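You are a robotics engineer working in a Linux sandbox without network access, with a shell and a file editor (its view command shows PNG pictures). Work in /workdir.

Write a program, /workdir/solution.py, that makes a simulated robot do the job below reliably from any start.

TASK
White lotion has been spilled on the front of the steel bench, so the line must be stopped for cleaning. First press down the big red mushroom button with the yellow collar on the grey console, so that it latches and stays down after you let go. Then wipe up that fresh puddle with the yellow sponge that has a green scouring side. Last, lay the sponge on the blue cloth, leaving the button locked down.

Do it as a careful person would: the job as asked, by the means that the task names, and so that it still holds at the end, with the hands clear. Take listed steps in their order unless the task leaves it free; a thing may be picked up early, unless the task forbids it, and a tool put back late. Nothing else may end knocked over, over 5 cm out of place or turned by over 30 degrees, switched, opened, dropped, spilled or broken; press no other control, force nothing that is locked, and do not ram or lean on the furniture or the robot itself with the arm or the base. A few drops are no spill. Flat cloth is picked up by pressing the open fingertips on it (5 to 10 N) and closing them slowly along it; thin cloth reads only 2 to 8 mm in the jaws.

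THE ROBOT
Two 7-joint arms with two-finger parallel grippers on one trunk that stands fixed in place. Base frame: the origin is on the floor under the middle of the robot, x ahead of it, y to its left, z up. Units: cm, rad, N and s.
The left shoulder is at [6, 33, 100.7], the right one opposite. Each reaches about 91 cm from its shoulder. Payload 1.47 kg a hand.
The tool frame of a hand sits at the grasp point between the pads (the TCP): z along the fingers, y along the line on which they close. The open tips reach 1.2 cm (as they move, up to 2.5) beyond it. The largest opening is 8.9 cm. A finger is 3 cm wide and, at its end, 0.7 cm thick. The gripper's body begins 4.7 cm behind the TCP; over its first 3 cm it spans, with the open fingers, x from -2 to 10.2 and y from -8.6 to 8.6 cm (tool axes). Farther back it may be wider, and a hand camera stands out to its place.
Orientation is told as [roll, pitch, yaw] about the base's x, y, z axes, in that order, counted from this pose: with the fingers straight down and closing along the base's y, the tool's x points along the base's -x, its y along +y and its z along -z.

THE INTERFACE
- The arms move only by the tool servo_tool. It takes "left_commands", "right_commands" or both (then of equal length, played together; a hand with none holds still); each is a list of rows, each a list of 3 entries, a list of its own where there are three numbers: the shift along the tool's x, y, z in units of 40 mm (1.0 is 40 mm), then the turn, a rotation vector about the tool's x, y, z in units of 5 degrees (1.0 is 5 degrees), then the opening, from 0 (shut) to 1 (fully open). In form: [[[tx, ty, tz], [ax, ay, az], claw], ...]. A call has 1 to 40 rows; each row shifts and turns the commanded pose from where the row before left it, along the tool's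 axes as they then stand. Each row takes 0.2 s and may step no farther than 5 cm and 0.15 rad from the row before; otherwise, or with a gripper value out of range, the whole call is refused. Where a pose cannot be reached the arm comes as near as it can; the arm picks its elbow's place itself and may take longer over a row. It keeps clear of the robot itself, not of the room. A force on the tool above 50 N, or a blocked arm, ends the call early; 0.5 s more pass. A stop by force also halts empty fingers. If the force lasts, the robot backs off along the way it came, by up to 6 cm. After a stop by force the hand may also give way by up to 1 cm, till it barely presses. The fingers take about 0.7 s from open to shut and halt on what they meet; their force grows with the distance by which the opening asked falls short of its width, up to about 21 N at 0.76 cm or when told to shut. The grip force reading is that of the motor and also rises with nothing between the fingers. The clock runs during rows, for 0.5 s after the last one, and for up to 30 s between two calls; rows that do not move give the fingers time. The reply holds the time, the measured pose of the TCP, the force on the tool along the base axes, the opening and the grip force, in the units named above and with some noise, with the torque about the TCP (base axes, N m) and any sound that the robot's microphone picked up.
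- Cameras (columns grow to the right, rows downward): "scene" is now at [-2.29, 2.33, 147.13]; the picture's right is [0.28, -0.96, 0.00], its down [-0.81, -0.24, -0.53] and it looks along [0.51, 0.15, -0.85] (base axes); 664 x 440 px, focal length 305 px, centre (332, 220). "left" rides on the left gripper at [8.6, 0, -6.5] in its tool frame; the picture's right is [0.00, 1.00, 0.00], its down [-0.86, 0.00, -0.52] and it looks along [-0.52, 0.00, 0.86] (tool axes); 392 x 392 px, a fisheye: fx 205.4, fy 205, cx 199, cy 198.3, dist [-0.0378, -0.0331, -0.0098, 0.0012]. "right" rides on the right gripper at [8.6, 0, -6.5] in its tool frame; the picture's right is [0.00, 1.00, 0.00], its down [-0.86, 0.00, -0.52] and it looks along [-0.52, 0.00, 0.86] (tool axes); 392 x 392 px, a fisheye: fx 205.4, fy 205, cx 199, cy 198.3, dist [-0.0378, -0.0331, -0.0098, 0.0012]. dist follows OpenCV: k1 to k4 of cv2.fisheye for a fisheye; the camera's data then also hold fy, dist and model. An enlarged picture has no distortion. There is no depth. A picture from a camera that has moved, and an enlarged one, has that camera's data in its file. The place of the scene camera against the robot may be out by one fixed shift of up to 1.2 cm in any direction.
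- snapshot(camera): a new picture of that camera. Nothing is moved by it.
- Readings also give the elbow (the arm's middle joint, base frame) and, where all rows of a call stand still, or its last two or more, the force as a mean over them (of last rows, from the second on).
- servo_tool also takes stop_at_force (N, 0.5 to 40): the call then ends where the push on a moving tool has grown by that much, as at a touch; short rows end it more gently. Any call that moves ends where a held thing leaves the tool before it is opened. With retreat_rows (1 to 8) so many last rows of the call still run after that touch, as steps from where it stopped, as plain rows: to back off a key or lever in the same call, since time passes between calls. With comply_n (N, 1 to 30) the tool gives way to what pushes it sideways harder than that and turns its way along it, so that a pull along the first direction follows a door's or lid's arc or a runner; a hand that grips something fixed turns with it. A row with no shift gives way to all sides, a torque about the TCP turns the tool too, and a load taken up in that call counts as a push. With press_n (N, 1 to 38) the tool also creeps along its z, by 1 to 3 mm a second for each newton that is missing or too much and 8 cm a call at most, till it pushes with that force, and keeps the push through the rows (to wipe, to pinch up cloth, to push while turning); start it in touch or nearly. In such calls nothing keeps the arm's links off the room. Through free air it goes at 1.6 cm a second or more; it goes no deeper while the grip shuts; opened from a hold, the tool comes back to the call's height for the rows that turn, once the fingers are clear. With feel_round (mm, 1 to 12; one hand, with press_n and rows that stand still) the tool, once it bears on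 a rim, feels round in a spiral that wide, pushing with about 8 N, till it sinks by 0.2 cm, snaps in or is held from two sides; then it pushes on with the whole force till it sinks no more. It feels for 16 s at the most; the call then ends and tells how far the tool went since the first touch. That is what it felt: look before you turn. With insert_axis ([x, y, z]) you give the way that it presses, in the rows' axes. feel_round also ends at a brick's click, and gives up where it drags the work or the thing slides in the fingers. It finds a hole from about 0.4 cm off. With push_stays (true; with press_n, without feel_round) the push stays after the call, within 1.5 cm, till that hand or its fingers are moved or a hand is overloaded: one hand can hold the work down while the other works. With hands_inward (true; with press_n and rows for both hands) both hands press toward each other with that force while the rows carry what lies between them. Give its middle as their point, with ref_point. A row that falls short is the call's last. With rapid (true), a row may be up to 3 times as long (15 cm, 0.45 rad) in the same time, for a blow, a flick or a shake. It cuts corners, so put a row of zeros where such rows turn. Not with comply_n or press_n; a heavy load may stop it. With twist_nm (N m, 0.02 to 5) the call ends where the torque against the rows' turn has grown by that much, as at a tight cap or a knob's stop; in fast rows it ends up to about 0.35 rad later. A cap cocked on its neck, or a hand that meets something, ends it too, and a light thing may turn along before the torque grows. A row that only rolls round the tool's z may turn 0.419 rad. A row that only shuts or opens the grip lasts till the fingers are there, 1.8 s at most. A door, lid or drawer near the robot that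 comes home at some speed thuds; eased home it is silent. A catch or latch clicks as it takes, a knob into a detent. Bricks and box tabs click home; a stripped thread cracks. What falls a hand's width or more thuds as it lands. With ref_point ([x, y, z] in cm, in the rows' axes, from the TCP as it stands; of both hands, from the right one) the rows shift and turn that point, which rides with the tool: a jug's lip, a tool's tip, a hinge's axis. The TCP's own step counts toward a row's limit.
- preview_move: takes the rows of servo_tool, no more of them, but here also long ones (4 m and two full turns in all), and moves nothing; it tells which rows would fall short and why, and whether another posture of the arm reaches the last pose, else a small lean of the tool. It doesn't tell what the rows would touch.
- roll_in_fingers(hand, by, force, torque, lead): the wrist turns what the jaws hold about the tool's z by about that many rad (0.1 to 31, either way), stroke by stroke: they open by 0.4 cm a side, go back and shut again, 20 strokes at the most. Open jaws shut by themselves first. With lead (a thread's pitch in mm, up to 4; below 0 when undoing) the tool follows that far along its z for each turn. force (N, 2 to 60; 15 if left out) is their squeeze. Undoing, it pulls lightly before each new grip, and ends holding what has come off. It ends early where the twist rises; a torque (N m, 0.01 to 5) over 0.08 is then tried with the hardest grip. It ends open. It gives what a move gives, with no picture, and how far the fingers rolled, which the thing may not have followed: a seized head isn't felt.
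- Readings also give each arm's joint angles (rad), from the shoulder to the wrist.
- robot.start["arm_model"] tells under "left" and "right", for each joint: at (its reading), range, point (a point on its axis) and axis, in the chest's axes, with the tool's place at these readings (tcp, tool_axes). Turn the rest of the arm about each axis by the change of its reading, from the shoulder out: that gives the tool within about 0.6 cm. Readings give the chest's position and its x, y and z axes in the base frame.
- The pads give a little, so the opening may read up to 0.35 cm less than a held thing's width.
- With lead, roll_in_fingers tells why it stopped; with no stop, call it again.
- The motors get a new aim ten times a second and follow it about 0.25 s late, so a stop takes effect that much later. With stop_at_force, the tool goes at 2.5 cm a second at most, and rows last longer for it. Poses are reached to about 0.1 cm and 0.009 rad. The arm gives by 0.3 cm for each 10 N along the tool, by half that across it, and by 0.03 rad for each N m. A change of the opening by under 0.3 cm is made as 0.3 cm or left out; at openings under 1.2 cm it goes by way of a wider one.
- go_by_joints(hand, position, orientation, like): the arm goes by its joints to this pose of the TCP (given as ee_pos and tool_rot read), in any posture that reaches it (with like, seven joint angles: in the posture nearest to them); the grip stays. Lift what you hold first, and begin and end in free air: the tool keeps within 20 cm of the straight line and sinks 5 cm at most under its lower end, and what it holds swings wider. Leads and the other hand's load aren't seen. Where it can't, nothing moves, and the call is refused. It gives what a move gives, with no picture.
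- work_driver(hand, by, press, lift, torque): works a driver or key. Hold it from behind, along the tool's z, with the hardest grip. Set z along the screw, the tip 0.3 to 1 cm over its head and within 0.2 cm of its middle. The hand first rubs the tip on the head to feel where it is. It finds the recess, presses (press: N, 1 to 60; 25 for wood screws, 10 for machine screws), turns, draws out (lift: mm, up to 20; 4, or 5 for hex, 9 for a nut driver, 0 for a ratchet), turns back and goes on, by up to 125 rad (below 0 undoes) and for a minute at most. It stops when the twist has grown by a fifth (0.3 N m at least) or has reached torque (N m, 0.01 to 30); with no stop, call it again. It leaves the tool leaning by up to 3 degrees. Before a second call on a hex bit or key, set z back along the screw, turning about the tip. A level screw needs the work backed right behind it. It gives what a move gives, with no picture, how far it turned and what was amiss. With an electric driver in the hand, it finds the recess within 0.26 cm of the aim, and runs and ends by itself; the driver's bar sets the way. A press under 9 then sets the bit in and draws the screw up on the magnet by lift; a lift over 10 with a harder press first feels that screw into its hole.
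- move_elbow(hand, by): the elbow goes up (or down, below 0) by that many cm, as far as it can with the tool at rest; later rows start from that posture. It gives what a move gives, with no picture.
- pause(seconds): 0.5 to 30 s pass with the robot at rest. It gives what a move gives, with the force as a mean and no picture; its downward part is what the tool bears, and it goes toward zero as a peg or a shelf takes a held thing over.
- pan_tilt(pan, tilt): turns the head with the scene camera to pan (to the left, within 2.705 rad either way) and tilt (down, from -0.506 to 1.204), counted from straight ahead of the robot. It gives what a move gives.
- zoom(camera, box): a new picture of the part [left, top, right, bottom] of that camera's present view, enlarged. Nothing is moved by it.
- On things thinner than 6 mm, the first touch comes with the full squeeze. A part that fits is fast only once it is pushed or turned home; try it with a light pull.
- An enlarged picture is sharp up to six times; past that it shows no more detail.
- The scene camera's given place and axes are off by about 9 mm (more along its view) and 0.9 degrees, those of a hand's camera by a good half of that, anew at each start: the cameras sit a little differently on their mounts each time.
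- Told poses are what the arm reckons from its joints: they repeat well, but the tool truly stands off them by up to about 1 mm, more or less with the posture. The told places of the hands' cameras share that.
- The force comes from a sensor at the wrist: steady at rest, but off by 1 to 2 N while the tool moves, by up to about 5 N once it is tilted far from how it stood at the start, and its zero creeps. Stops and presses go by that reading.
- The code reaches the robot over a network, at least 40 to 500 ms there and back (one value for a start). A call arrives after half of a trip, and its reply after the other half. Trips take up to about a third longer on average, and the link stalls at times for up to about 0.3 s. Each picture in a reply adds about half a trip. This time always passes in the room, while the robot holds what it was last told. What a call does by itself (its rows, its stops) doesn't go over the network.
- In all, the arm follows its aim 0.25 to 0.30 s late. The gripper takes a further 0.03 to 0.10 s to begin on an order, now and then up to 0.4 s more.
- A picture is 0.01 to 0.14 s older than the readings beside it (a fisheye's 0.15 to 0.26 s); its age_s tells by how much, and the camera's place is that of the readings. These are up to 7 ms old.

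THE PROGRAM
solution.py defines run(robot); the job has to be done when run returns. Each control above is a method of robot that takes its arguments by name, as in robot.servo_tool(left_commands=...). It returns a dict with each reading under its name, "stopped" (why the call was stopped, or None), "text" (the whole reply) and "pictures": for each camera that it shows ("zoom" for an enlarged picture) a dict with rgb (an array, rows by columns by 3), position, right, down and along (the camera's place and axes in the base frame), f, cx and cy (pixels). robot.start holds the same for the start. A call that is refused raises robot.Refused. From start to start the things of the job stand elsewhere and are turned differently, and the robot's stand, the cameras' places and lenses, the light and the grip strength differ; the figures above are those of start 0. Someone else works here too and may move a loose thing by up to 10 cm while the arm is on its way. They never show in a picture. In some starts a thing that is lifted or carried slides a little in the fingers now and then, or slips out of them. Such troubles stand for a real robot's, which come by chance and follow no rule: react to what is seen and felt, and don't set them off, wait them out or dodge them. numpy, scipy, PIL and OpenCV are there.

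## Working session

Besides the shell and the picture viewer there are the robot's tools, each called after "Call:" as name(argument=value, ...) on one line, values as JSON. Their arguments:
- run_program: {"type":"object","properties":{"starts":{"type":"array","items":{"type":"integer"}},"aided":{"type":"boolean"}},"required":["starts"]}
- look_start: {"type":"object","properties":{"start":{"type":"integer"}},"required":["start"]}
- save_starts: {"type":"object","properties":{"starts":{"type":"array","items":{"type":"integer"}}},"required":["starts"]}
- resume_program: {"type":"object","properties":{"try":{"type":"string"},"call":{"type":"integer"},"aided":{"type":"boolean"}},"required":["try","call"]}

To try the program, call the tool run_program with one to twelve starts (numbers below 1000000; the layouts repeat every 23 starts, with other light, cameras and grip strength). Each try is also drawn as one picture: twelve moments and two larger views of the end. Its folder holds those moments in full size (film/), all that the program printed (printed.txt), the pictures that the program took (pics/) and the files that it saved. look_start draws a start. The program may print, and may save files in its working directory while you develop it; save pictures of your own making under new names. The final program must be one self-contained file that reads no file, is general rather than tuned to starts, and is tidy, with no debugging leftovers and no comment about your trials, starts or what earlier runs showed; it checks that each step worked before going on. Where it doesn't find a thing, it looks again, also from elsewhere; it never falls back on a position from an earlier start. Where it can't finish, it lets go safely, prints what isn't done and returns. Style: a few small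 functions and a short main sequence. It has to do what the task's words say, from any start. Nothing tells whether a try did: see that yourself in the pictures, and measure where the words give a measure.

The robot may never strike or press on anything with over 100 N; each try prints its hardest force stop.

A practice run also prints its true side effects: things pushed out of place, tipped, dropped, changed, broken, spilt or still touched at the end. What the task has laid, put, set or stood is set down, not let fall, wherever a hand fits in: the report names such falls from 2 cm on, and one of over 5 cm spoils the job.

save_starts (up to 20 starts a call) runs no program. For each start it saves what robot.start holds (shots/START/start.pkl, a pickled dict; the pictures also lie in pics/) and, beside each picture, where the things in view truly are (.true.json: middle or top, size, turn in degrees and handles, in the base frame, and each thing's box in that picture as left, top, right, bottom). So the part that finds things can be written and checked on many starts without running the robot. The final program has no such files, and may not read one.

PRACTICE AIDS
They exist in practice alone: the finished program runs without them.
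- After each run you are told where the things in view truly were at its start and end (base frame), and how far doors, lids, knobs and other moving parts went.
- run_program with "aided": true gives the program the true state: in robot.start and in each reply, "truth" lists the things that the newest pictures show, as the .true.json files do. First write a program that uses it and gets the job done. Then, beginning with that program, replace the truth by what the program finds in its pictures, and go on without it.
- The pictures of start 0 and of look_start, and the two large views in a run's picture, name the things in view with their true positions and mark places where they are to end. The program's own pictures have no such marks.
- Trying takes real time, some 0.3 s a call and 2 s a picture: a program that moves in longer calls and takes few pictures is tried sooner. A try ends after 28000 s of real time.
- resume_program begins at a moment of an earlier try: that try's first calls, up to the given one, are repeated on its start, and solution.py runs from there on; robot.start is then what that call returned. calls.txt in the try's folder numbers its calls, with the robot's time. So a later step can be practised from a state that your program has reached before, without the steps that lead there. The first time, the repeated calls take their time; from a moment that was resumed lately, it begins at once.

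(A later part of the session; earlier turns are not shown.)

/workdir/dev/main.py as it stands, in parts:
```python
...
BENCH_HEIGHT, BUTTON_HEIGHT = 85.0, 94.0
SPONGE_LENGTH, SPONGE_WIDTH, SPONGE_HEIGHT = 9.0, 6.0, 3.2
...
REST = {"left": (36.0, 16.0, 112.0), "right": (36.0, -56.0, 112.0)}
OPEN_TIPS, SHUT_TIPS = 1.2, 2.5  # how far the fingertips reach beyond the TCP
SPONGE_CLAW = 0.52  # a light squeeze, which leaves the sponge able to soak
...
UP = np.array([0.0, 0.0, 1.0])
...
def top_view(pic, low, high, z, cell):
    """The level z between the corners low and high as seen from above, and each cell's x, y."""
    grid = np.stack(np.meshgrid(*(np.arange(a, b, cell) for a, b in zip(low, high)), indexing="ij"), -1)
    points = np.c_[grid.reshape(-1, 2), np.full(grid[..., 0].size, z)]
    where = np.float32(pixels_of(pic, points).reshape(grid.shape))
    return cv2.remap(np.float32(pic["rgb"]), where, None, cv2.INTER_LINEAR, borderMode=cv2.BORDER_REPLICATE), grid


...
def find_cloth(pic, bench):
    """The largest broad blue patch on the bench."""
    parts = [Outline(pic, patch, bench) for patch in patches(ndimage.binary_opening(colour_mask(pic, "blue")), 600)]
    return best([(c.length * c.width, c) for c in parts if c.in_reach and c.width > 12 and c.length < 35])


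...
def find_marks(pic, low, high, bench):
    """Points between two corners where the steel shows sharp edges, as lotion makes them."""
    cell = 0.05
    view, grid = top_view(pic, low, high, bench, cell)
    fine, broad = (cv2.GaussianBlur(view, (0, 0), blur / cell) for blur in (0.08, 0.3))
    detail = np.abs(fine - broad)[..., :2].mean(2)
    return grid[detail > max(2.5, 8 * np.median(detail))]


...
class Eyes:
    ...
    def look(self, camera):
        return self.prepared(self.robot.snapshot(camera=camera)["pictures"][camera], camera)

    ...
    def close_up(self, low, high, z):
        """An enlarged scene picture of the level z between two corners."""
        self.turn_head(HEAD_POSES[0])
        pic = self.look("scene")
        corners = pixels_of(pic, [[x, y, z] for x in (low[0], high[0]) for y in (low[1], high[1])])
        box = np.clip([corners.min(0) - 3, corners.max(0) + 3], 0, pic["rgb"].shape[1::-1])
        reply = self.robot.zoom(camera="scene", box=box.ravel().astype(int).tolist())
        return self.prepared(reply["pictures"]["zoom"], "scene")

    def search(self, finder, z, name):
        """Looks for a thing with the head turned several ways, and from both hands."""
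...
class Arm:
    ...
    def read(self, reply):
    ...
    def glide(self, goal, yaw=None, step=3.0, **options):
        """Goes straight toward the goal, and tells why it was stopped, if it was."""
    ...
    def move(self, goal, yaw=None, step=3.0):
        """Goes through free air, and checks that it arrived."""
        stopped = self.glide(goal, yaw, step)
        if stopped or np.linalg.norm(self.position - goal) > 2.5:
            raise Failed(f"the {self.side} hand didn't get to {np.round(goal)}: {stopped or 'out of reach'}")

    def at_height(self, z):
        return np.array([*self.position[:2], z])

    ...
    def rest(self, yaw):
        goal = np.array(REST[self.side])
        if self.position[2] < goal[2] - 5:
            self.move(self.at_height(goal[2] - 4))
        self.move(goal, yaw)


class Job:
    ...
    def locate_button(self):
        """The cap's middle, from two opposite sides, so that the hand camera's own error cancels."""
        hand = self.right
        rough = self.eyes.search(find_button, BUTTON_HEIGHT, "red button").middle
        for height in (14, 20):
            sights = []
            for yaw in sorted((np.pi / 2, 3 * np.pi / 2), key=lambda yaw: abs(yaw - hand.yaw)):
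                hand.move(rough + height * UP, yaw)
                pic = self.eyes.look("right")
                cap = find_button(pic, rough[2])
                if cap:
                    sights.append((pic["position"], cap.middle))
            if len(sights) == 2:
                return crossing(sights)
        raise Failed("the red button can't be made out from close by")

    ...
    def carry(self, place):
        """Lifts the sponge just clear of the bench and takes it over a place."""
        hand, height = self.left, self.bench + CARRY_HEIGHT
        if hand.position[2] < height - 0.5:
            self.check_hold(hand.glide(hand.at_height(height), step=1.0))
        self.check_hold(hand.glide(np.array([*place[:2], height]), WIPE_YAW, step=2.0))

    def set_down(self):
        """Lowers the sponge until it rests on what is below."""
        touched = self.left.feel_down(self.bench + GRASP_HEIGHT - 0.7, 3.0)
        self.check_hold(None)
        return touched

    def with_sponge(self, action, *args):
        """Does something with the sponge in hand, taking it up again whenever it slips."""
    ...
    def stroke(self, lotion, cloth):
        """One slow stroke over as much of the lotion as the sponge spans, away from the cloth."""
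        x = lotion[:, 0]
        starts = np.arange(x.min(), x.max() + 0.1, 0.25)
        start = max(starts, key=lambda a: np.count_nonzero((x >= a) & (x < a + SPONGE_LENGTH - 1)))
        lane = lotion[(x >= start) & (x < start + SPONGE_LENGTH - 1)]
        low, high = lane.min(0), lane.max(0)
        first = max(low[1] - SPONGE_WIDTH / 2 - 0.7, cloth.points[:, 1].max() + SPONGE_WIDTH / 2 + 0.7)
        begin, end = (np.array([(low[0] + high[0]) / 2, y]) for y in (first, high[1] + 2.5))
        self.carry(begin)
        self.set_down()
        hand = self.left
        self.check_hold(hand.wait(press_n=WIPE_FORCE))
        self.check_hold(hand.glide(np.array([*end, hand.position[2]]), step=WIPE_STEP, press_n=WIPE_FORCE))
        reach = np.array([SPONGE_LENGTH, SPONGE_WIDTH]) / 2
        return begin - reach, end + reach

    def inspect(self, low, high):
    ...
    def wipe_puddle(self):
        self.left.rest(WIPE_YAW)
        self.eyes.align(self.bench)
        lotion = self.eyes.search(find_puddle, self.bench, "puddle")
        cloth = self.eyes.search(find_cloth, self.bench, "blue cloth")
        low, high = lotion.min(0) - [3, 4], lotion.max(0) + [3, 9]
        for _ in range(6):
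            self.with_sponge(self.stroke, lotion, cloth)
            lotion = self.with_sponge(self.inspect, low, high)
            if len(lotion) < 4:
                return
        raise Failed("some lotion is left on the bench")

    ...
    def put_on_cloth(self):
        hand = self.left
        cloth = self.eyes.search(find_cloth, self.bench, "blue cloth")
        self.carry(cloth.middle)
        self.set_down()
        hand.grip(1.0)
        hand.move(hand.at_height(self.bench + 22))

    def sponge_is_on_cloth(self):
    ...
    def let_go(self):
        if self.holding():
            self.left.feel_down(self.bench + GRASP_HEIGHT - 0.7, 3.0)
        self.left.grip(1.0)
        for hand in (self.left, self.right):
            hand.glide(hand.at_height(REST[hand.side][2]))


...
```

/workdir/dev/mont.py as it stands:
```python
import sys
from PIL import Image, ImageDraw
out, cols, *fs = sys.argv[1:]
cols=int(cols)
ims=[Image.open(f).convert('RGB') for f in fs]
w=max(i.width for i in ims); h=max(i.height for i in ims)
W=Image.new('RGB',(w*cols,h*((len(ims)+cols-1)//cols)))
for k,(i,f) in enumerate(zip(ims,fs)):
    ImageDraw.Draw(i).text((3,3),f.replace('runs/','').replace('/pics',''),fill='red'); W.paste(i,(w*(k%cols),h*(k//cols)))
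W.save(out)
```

```bash
cd /workdir; cat runs/010_start90/log.txt | cut -c1-400; cat runs/010_start17/log.txt | cut -c1-230
```

```text
   3.6 press_stop/rest/move                           r 14 p[35.94, -55.96, 111.99] yaw-1.57 F[0.0, 0.4, 0.2] o0.0 g19.6 j4=1.90 j7=-1.80 e[-3, -43, 127] 
       press_stop/locate_button/search/turn_head      pan_tilt {'pan': 0.1, 'tilt': 0.95}
       press_stop/locate_button/search/look           snapshot {'camera': 'scene'}
          > find_button [ 72.61 -32.49  94.  ] 6.3x3.7 yaw 169
   9.6 press_stop/locate_button/move                  r 15 p[69.95, -34.06, 108.26] yaw-1.57 F[-0.3, -0.5, 0.5] o0.0 g19.2 j4=0.44 j7=-1.72 e[32, -33, 116]  right hand out of reach, approached as far as the arm can: row 15 (row 15: the arm is stretched; short by 3.0 cm and 0.0 rad)
  11.5 let_go/grip/wait                               l  6 p[36.92, 13.07, 113.81] yaw0.00 F[0.1, -0.1, 0.1] o8.88 g0.1 j4=1.89 j7=-2.47 e[4, 38, 130] 
  12.5 let_go                                         l  1 p[36.92, 13.06, 112.04] yaw0.00 F[0.0, 0.0, 0.0] o8.88 g0.1 j4=1.96 j7=-2.47 e[4, 39, 130] 
  13.5 let_go                                         r  2 p[69.89, -34.04, 108.39] yaw-1.57 F[-0.1, 0.1, -0.1] o0.0 g19.5 j4=0.39 j7=-1.71 e[32, -33, 115]  right hand out of reach, approached as far as the arm can: row 1 (row 1: the arm is stretched; short by 1.7 cm and 0.0 rad)
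Not done: press the emergency stop, wipe up the puddle, lay the sponge on the cloth (the right hand didn't get to [ 73. -32. 108.]: out of reach).
   3.5 press_stop/rest/move                           r 14 p[36.02, -55.99, 111.98] yaw1.57 F[-0.1, 0.1, -0.4] o0.0 g16.4 j4=1.93 j7=0.95 e[2, -31, 130] 
       press_stop/locate_button/search/turn_head      pan_tilt {'pan': 0.1, 'tilt': 0.95}
       press_stop/locate_button/search/look           snapshot {'camera': 'scene'}
          > find_button [ 66.87 -27.49  94.  ] 5.2x4.2 yaw 6
   9.2 press_stop/locate_button/move                  r 15 p[66.93, -27.53, 108.22] yaw1.57 F[0.0, 0.2, 0.1] o0.0 g16.3 j4=0.96 j7=1.72 e[26, -33, 123] 
       press_stop/locate_button/look                  snapshot {'camera': 'right'}
          > find_button [ 66.15 -27.71  94.  ] 4.2x4.1 yaw 50
  16.1 press_stop/locate_button/move                  r 27 p[66.97, -27.51, 107.87] yaw-1.58 F[-0.5, 0.4, 0.0] o0.0 g15.9 j4=0.94 j7=-1.29 e[27, -36, 122] 
       press_stop/locate_button/look                  snapshot {'camera': 'right'}
          > find_button [ 66.83 -27.25  94.  ] 4.2x4.2 yaw 119
          > crossing [ 66.479243   -27.48160919  93.45986373]
  17.4 press_stop/push_button/move                    r  3 p[66.45, -27.46, 99.48] yaw-1.58 F[-0.1, 0.5, 0.0] o0.0 g15.8 j4=1.31 j7=-1.25 e[25, -38, 123] 
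  21.1 press_stop/push_button/feel_down               r 31 p[66.46, -27.5, 97.01] yaw-1.58 F[-0.1, 0.2, 0.6] o0.0 g16.4 j4=1.37 j7=-1.24 e[25, -38, 123] TOUCH
  24.3 press_stop/push_button/feel_down               r 21 p[66.45, -27.49, 96.23] yaw-1.58 F[-0.2, 0.1, 0.9] o0.0 g15.9 j4=1.41 j7=-1.24 e[25, -38, 123] TOUCH heard: click
  25.3 press_stop/push_button/move                    r  2 p[66.5, -27.49, 99.41] yaw-1.58 F[0.0, 0.2, -0.2] o0.0 g16.3 j4=1.31 j7=-1.25 e[25, -38, 123] 
  28.9 press_stop/push_button/feel_down               r 15 p[66.54, -27.45, 96.57] yaw-1.58 F[-0.2, -0.1, 0.0] o0.0 g16.3 j4=1.39 j7=-1.24 e[25, -38, 123] 
  29.8 press_stop/push_button/move                    r  1 p[66.55, -27.5, 99.48] yaw-1.58 F[0.1, 0.4, -0.1] o0.0 g16.1 j4=1.30 j7=-1.25 e[25, -38, 123] 
  31.1 press_stop/rest/move                           r  3 p[66.5, -27.48, 107.93] yaw-1.58 F[0.1, 0.3, -0.5] o0.0 g16.3 j4=1.00 j7=-1.28 e[26, -36, 122] 
  34.5 press_stop/rest/move                           r 14 p[36.07, -56.14, 112.13] yaw-1.58 F[0.1, 0.2, 0.0] o0.0 g16.1 j4=1.92 j7=-2.32 e[5, -28, 130] 
  40.5 wipe_puddle/rest/move                          l 27 p[35.94, 15.94, 112.13] yaw3.14 F[0.0, -0.1, 0.0] o8.89 g0.0 j4=2.01 j7=0.48 e[-1, 36, 129] 
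       wipe_puddle/align/look                         snapshot {'camera': 'scene'}
       wipe_puddle/align/look                         snapshot {'camera': 'left'}
          > find_sponge [30.35 26.5  88.2 ] 9.2x6.1 yaw 165
          > find_sponge [30.81 26.26 88.2 ] 9.3x6.2 yaw 166
          > find_cloth [ 36.21 -12.7   85.  ] 20.2x20.1 yaw 93
          > find_cloth [ 37.13 -13.3   85.  ] 20.4x20.3 yaw 92
       wipe_puddle/search/look                        snapshot {'camera': 'scene'}
          > find_puddle (816, array([31.2,  5.8]), array([38.5, 14.8]))
       wipe_puddle/search/look                        snapshot {'camera': 'scene'}
          > find_cloth [ 36.44 -12.89  85.  ] 20.4x20.3 yaw 92
  43.0 wipe_puddle/pick_sponge/grip/wait              l  6 p[35.96, 15.95, 112.14] yaw3.14 F[0.2, 0.0, 0.0] o8.89 g0.2 j4=2.01 j7=0.48 e[-1, 36, 129] 
  43.8 wipe_puddle/pick_sponge/move                   l  1 p[35.97, 15.96, 112.14] yaw3.14 F[0.1, 0.0, 0.0] o8.89 g0.0 j4=2.02 j7=0.49 e[-1, 36, 130] 
       wipe_puddle/pick_sponge/hover_over_sponge/look snapshot {'camera': 'left'}
          > find_sponge [30.39 26.54 88.2 ] 9.1x6.1 yaw 165
  50.3 pick_sponge/hover_over_sponge/move             l 29 p[30.3, 26.48, 100.2] yaw-0.25 F[0.3, 0.3, 0.1] o8.89 g0.1 j4=2.56 j7=-2.57 e[-1, 55, 120] 
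       wipe_puddle/pick_sponge/hover_over_sponge/look snapshot {'camera': 'left'}
          > find_sponge [30.59 25.7  88.2 ] 9.1x6.2 yaw 165
  51.6 pick_sponge/hover_over_sponge/move             l  3 p[30.6, 25.73, 93.25] yaw-0.26 F[-0.1, 0.3, 0.2] o8.89 g0.1 j4=2.73 j7=-2.55 e[-1, 55, 120] 
       wipe_puddle/pick_sponge/hover_over_sponge/look snapshot {'camera': 'left'}
          > find_sponge [30.62 25.73 88.2 ] 9.2x6.2 yaw 166
  58.6 wipe_puddle/pick_sponge/feel_down              l 40 p[30.63, 25.7, 86.09] yaw-0.26 F[0.0, -0.1, 0.9] o8.89 g0.1 j4=2.87 j7=-2.54 e[0, 53, 122] TOUCH
  59.4 wipe_puddle/pick_sponge/move                   l  1 p[30.6, 25.68, 87.99] yaw-0.26 F[0.3, 0.0, -0.4] o8.89 g0.1 j4=2.83 j7=-2.54 e[0, 54, 121] 
       wipe_puddle/pick_sponge/look                   snapshot {'camera': 'left'}
          > find_sponge [30.4  25.77 88.09] 9.1x6.1 yaw 165
  61.7 wipe_puddle/pick_sponge/grip/wait              l  6 p[30.65, 25.68, 88.16] yaw-0.26 F[-0.2, 0.3, 3.7] o4.9 g7.5 j4=2.83 j7=-2.54 e[0, 54, 121] 
  63.1 wipe_puddle/stroke/carry                       l  4 p[30.58, 25.67, 90.99] yaw-0.26 F[0.4, -0.1, -0.2] o4.86 g6.1 j4=2.78 j7=-2.55 e[-1, 54, 120] 
  69.5 wipe_puddle/stroke/carry                       l 29 p[34.93, 2.07, 91.28] yaw-3.14 F[0.2, 0.1, 0.2] o4.86 g6.1 j4=2.29 j7=0.82 e[8, 31, 130] 
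  73.0 stroke/set_down/feel_down                      l 16 p[34.97, 2.04, 88.29] yaw3.14 F[0.0, -0.1, 1.7] o4.9 g7.1 j4=2.35 j7=0.82 e[9, 30, 130] TOUCH
  74.2 wipe_puddle/stroke/wait                        l  3 p[34.98, 2.11, 88.22] yaw3.14 F[-0.1, -0.5, 2.5] o4.9 g6.9 j4=2.35 j7=0.82 e[9, 30, 130] 
  82.8 wipe_puddle/stroke                             l 40 p[34.99, 9.17, 88.07] yaw3.14 F[0.0, -1.8, 3.9] o4.9 g7.3 j4=2.52 j7=0.71 e[6, 34, 130] 
  91.4 wipe_puddle/stroke                             l 40 p[34.99, 16.33, 88.06] yaw3.14 F[0.3, -1.9, 4.1] o4.9 g7.2 j4=2.65 j7=0.59 e[3, 37, 130] 
  93.0 wipe_puddle/stroke                             l  5 p[34.98, 17.23, 88.03] yaw3.14 F[0.1, -2.0, 4.1] o4.9 g6.7 j4=2.66 j7=0.58 e[2, 37, 130] 
  94.4 wipe_puddle/inspect/carry                      l  4 p[34.93, 17.38, 91.08] yaw3.14 F[0.1, -0.1, -0.2] o4.86 g6.0 j4=2.61 j7=0.57 e[1, 38, 130] 
  96.6 wipe_puddle/inspect/carry                      l  8 p[34.81, 32.77, 91.13] yaw3.14 F[-0.1, 0.1, -0.4] o4.86 g6.3 j4=2.72 j7=0.26 e[-5, 41, 127] 
       wipe_puddle/inspect/close_up/look              snapshot {'camera': 'scene'}
       wipe_puddle/inspect/close_up                   zoom {'camera': 'scene', 'box': [256, 214, 348, 268]}
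          > find_marks ((1551, array([29.8, 14.2]), array([35.9, 21.7])), 'box', [28.2, 1.8], [41.5, 23.8], np.float64(84.89))
  99.9 wipe_puddle/stroke/carry                       l 12 p[32.95, 10.37, 91.13] yaw3.14 F[0.4, 0.0, -0.3] o4.86 g6.5 j4=2.54 j7=0.73 e[3, 36, 130] 
 103.4 stroke/set_down/feel_down                      l 16 p[32.96, 10.35, 88.3] yaw3.14 F[0.0, 0.2, 2.0] o4.9 g6.8 j4=2.59 j7=0.72 e[4, 35, 130] TOUCH
 104.6 wipe_puddle/stroke/wait                        l  3 p[32.95, 10.4, 88.21] yaw3.14 F[0.2, -0.2, 2.8] o4.9 g7.0 j4=2.59 j7=0.72 e[4, 35, 130] 
 113.2 wipe_puddle/stroke                             l 40 p[32.99, 17.44, 88.09] yaw3.14 F[0.4, -1.7, 4.0] o4.9 g6.5 j4=2.72 j7=0.58 e[1, 38, 129] 
 121.2 wipe_puddle/stroke                             l 37 p[32.92, 24.2, 88.1] yaw3.14 F[0.8, -1.3, 3.4] o4.9 g6.6 j4=2.80 j7=0.44 e[-3, 40, 128] 
 122.6 wipe_puddle/inspect/carry                      l  4 p[32.87, 24.26, 91.03] yaw3.14 F[0.1, 0.4, 0.2] o4.86 g6.4 j4=2.75 j7=0.44 e[-4, 41, 128] 
 124.2 wipe_puddle/inspect/carry                      l  5 p[34.92, 32.73, 91.16] yaw-3.14 F[0.3, 0.0, -0.1] o4.86 g5.6 j4=2.72 j7=0.23 e[-5, 40, 127] 
       wipe_puddle/inspect/close_up/look              snapshot {'camera': 'scene'}
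       wipe_puddle/inspect/close_up                   zoom {'camera': 'scene', 'box': [256, 214, 348, 268]}
          > find_marks ((4, array([28.2, 23.7]), array([28.3, 23.7])), 'box', [28.2, 1.8], [41.5, 23.8], np.float64(84.89))
 126.6 wipe_puddle/stroke/carry                       l  8 p[28.25, 19.91, 91.18] yaw3.14 F[0.2, 0.1, -0.2] o4.86 g6.1 j4=2.81 j7=0.58 e[-6, 42, 126] 
 130.1 stroke/set_down/feel_down                      l 16 p[28.34, 19.9, 88.38] yaw3.14 F[0.4, 0.2, 1.5] o4.9 g6.6 j4=2.87 j7=0.58 e[-5, 41, 127] TOUCH
 131.3 wipe_puddle/stroke/wait                        l  3 p[28.26, 19.89, 88.27] yaw3.14 F[0.8, 0.1, 2.9] o4.9 g6.8 j4=2.88 j7=0.58 e[-5, 41, 127] 
 139.1 wipe_puddle/stroke                             l 36 p[28.32, 26.33, 88.1] yaw3.14 F[0.3, -1.4, 3.7] o4.9 g6.7 j4=2.94 j7=0.42 e[-9, 42, 125] 
 140.6 wipe_puddle/inspect/carry                      l  4 p[28.28, 26.43, 91.03] yaw3.14 F[0.1, 0.6, -0.2] o4.86 g6.2 j4=2.88 j7=0.42 e[-10, 42, 124] 
 142.2 wipe_puddle/inspect/carry                      l  5 p[34.9, 32.83, 91.24] yaw-3.13 F[0.6, -0.2, 0.0] o4.86 g5.9 j4=2.72 j7=0.22 e[-5, 40, 128] 
       wipe_puddle/inspect/close_up/look              snapshot {'camera': 'scene'}
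       wipe_puddle/inspect/close_up                   zoom {'camera': 'scene', 'box': [256, 214, 348, 268]}
          > find_marks (0, 'box', [28.2, 1.8], [41.5, 23.8], np.float64(84.89))
       lay_sponge/put_on_cloth/search/look            snapshot {'camera': 'scene'}
          > find_cloth [ 36.47 -12.87  84.89] 20.5x20.3 yaw 93
 147.8 lay_sponge/put_on_cloth/carry                  l 23 p[36.36, -13.02, 91.15] yaw3.14 F[0.5, 0.0, 0.1] o4.86 g6.3 j4=1.79 j7=1.02 e[15, 22, 127] 
 151.3 put_on_cloth/set_down/feel_down                l 16 p[36.35, -13.07, 88.36] yaw3.14 F[0.3, 0.1, 2.1] o4.9 g6.6 j4=1.83 j7=1.03 e[15, 21, 126] TOUCH
 153.5 lay_sponge/put_on_cloth/grip/wait              l  6 p[36.31, -12.96, 88.35] yaw3.14 F[0.5, -0.1, 0.4] o8.89 g0.1 j4=1.83 j7=1.03 e[15, 21, 126] 
 155.5 lay_sponge/put_on_cloth/move                   l  7 p[36.19, -12.94, 106.78] yaw3.14 F[0.8, -0.1, 0.3] o8.89 g0.0 j4=1.44 j7=1.02 e[14, 23, 128] 
       lay_sponge/sponge_is_on_cloth/look             snapshot {'camera': 'left'}
          > find_sponge [ 36.17 -12.37  88.09] 9.1x6.1 yaw 2
          > find_cloth [ 35.87 -12.69  84.89] 20.3x20.2 yaw 93
 156.4 lay_sponge/rest/move                           l  1 p[36.24, -12.9, 108.06] yaw3.14 F[0.7, -0.2, 0.0] o8.89 g0.2 j4=1.40 j7=1.02 e[14, 23, 128] 
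 159.0 lay_sponge/rest/move                           l 10 p[36.01, 15.99, 111.97] yaw3.14 F[0.3, -0.2, -0.2] o8.89 g0.0 j4=2.02 j7=0.55 e[0, 38, 130] 
Done: the button is latched, the puddle is wiped up and the sponge lies on the cloth.
```

```bash
cd /workdir; P=runs/010_start17/pics; ls $P/*.png | xargs -n1 basename | tr '\n' ' '; python3 dev/mont.py dev/a.png 3 $P/*zoom.png $(ls $P/*left.png | tail -4) $(ls $P/*right.png | tail -2)
```

```text
000_left.png 000_right.png 000_scene.png 003_scene.png 005_right.png 008_right.png 021_scene.png 022_left.png 023_scene.png 024_scene.png 027_left.png 030_left.png 032_left.png 036_left.png 051_scene.png 052_zoom.png 063_scene.png 064_zoom.png 073_scene.png 074_zoom.png 075_scene.png 081_left.png 
```

View /workdir/dev/a.png

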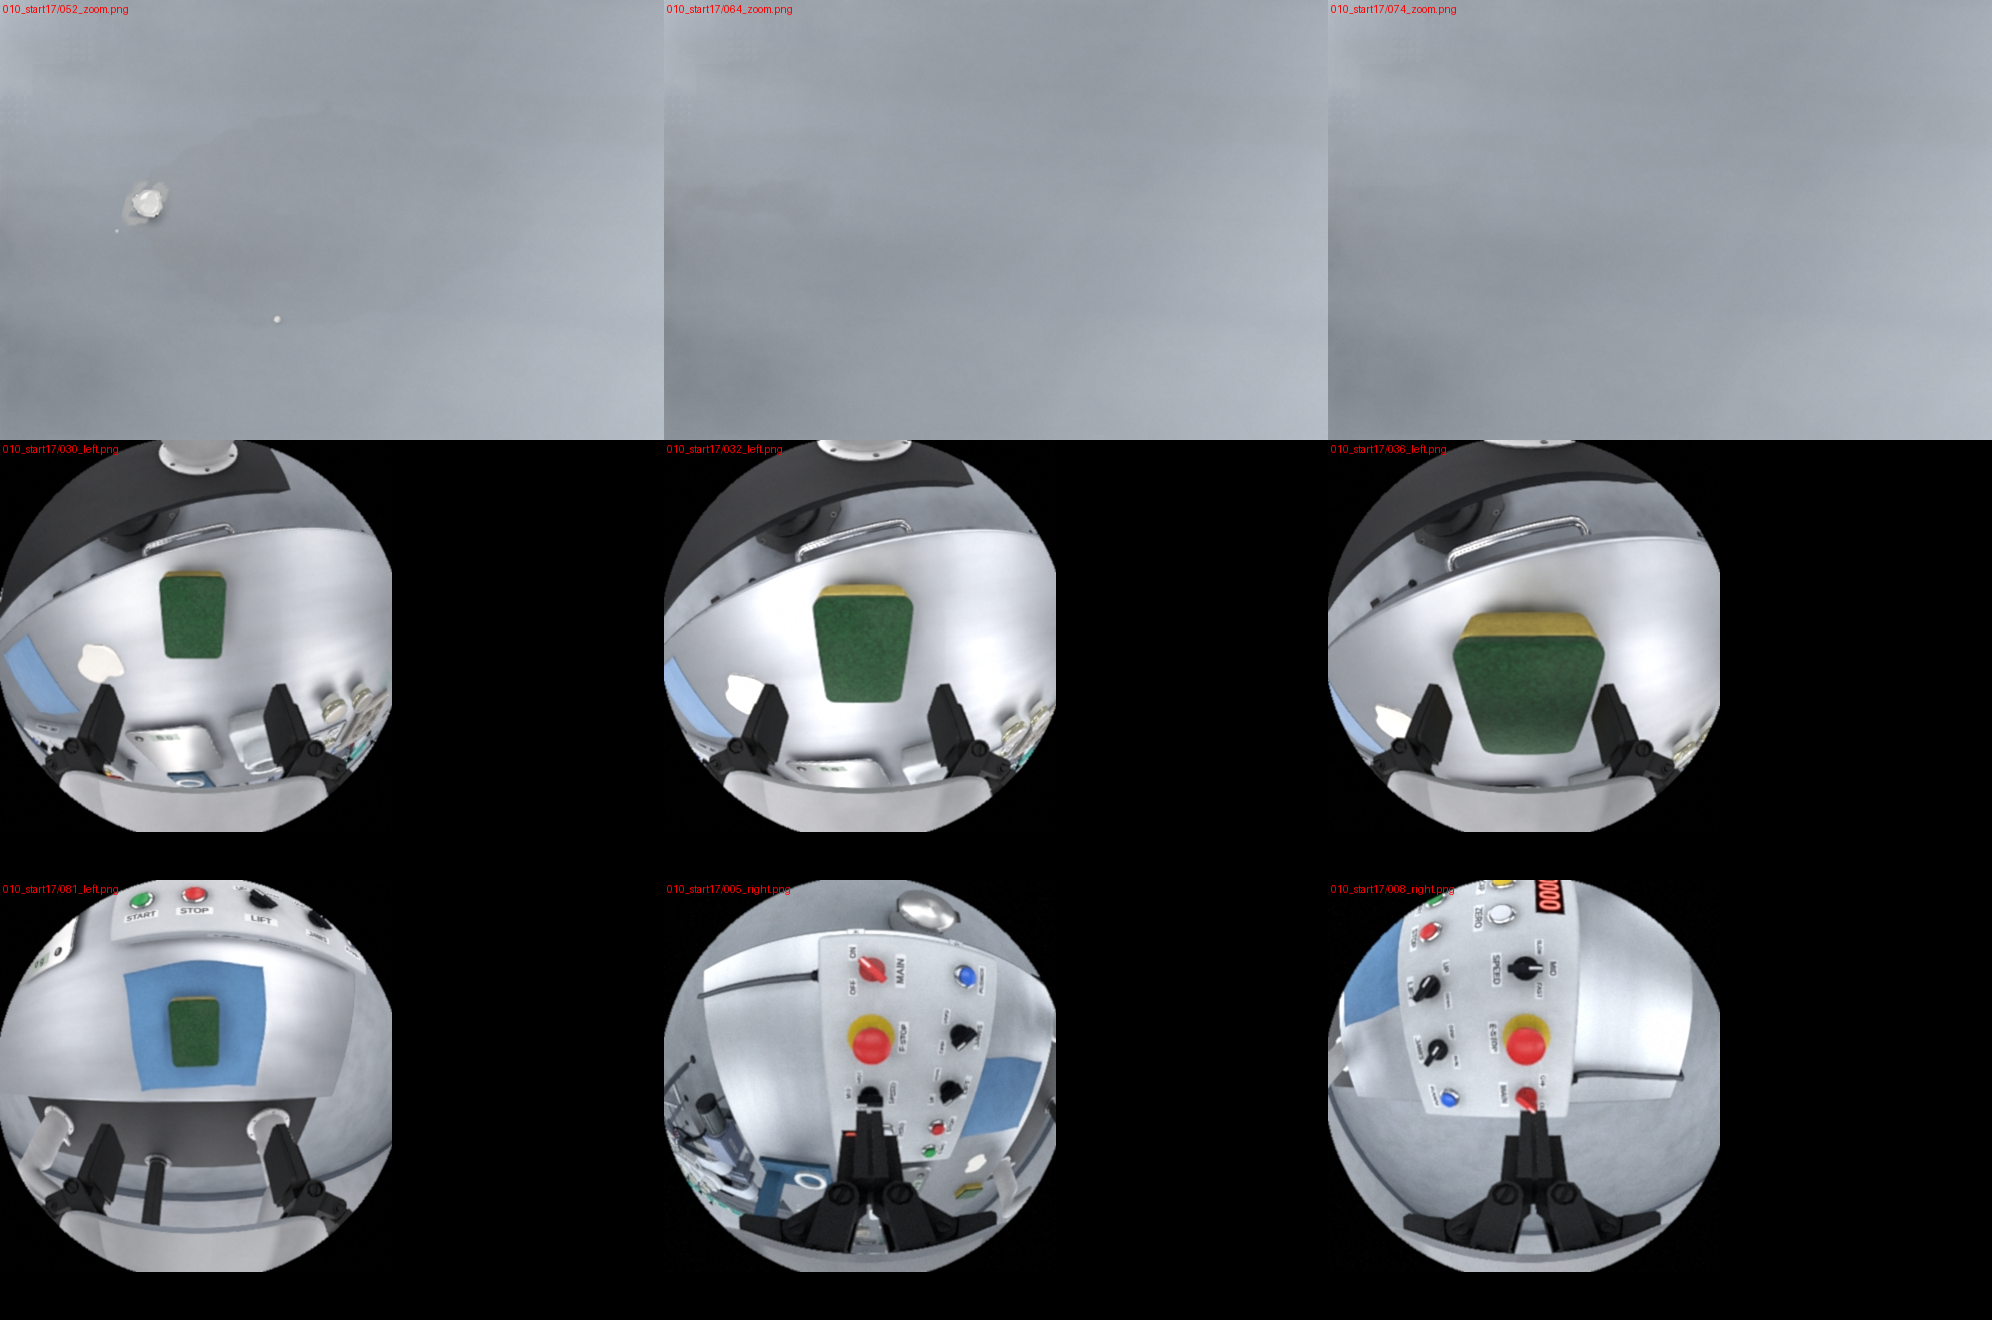

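View /workdir/runs/010_start17/film.png

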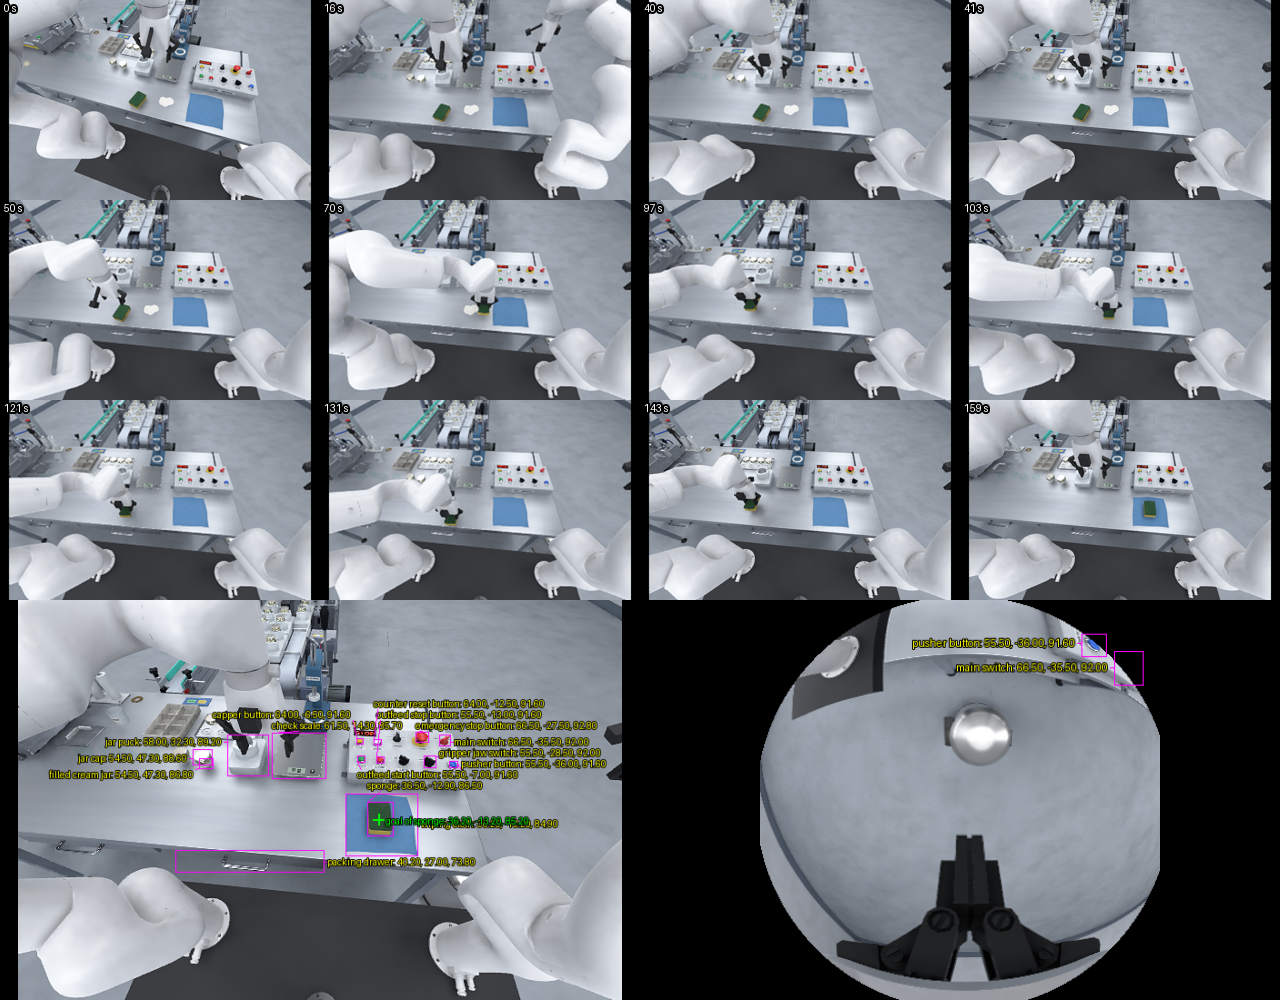

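```bash
cd /workdir/dev; python3 - <<'E'
s=open('main.py').read()
def rep(a,b):
    global s
    assert s.count(a)==1,(a,s.count(a)); s=s.replace(a,b)
rep('''    view, grid = top_view(pic, low, high, bench, cell)
    fine, broad = (cv2.GaussianBlur(view, (0, 0), blur / cell) for blur in (0.08, 0.3))
    detail = np.abs(fine - broad)[..., :2].mean(2)
    return grid[detail > max(2.5, 8 * np.median(detail))]''','''    view, grid = top_view(pic, low - 1, high + 1, bench, cell)
    fine, broad = (cv2.GaussianBlur(view, (0, 0), blur / cell) for blur in (0.08, 0.3))
    detail = np.abs(fine - broad)[..., :2].mean(2)
    within = ((grid > low) & (grid < high)).all(2)
    return grid[within & (detail > max(2.5, 8 * np.median(detail)))]''')
rep("[corners.min(0) - 3, corners.max(0) + 3]","[corners.min(0) - 5, corners.max(0) + 5]")
rep('''        goal = np.array(REST[self.side])
        if self.position[2] < goal[2] - 5:
            self.move(self.at_height(goal[2] - 4))
        self.move(goal, yaw)''','''        if self.position[2] < CLEAR_HEIGHT - 1:
            self.move(self.at_height(CLEAR_HEIGHT))
        self.move(np.array(REST[self.side]), yaw)''')
rep("OPEN_TIPS, SHUT_TIPS =","CLEAR_HEIGHT = BUTTON_HEIGHT + 6  # from here up, a hand passes over what stands on the bench\nOPEN_TIPS, SHUT_TIPS =")
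rep('''        for height in (14, 20):''','''        for aside in ([-8, 0, 11], [-12, 0, 16]):''')
rep("hand.move(rough + height * UP, yaw)","hand.move(rough + aside, yaw)")
rep("hand.glide(hand.at_height(REST[hand.side][2]))","hand.glide(hand.at_height(max(hand.position[2], CLEAR_HEIGHT)))")
rep('''        reach = np.array([SPONGE_LENGTH, SPONGE_WIDTH]) / 2
        return begin - reach, end + reach
''','''        return end[1] + SPONGE_WIDTH / 2
''')
rep('''        cloth = self.eyes.search(find_cloth, self.bench, "blue cloth")
        low, high = lotion.min(0) - [3, 4], lotion.max(0) + [3, 9]
        for _ in range(6):
            self.with_sponge(self.stroke, lotion, cloth)
''','''        low, high = lotion.min(0) - 3.5, lotion.max(0) + 3.5
        for _ in range(6):
            cloth = self.eyes.search(find_cloth, self.bench, "blue cloth")
            swept_to = self.with_sponge(self.stroke, lotion, cloth)
            high[1] = max(high[1], swept_to + 2.5)
''')
rep('''        self.carry(cloth.middle)
        self.set_down()''','''        self.carry(cloth.middle)
        again = find_cloth(self.eyes.look("scene"), self.bench)
        if again and again.width > cloth.width - 2 and np.linalg.norm(again.middle - cloth.middle) > 2:
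            self.carry(again.middle)
        self.set_down()''')
open('main.py','w').write(s)
E
cat main.py debug.py > ../solution.py
```

```text
(no output)
```

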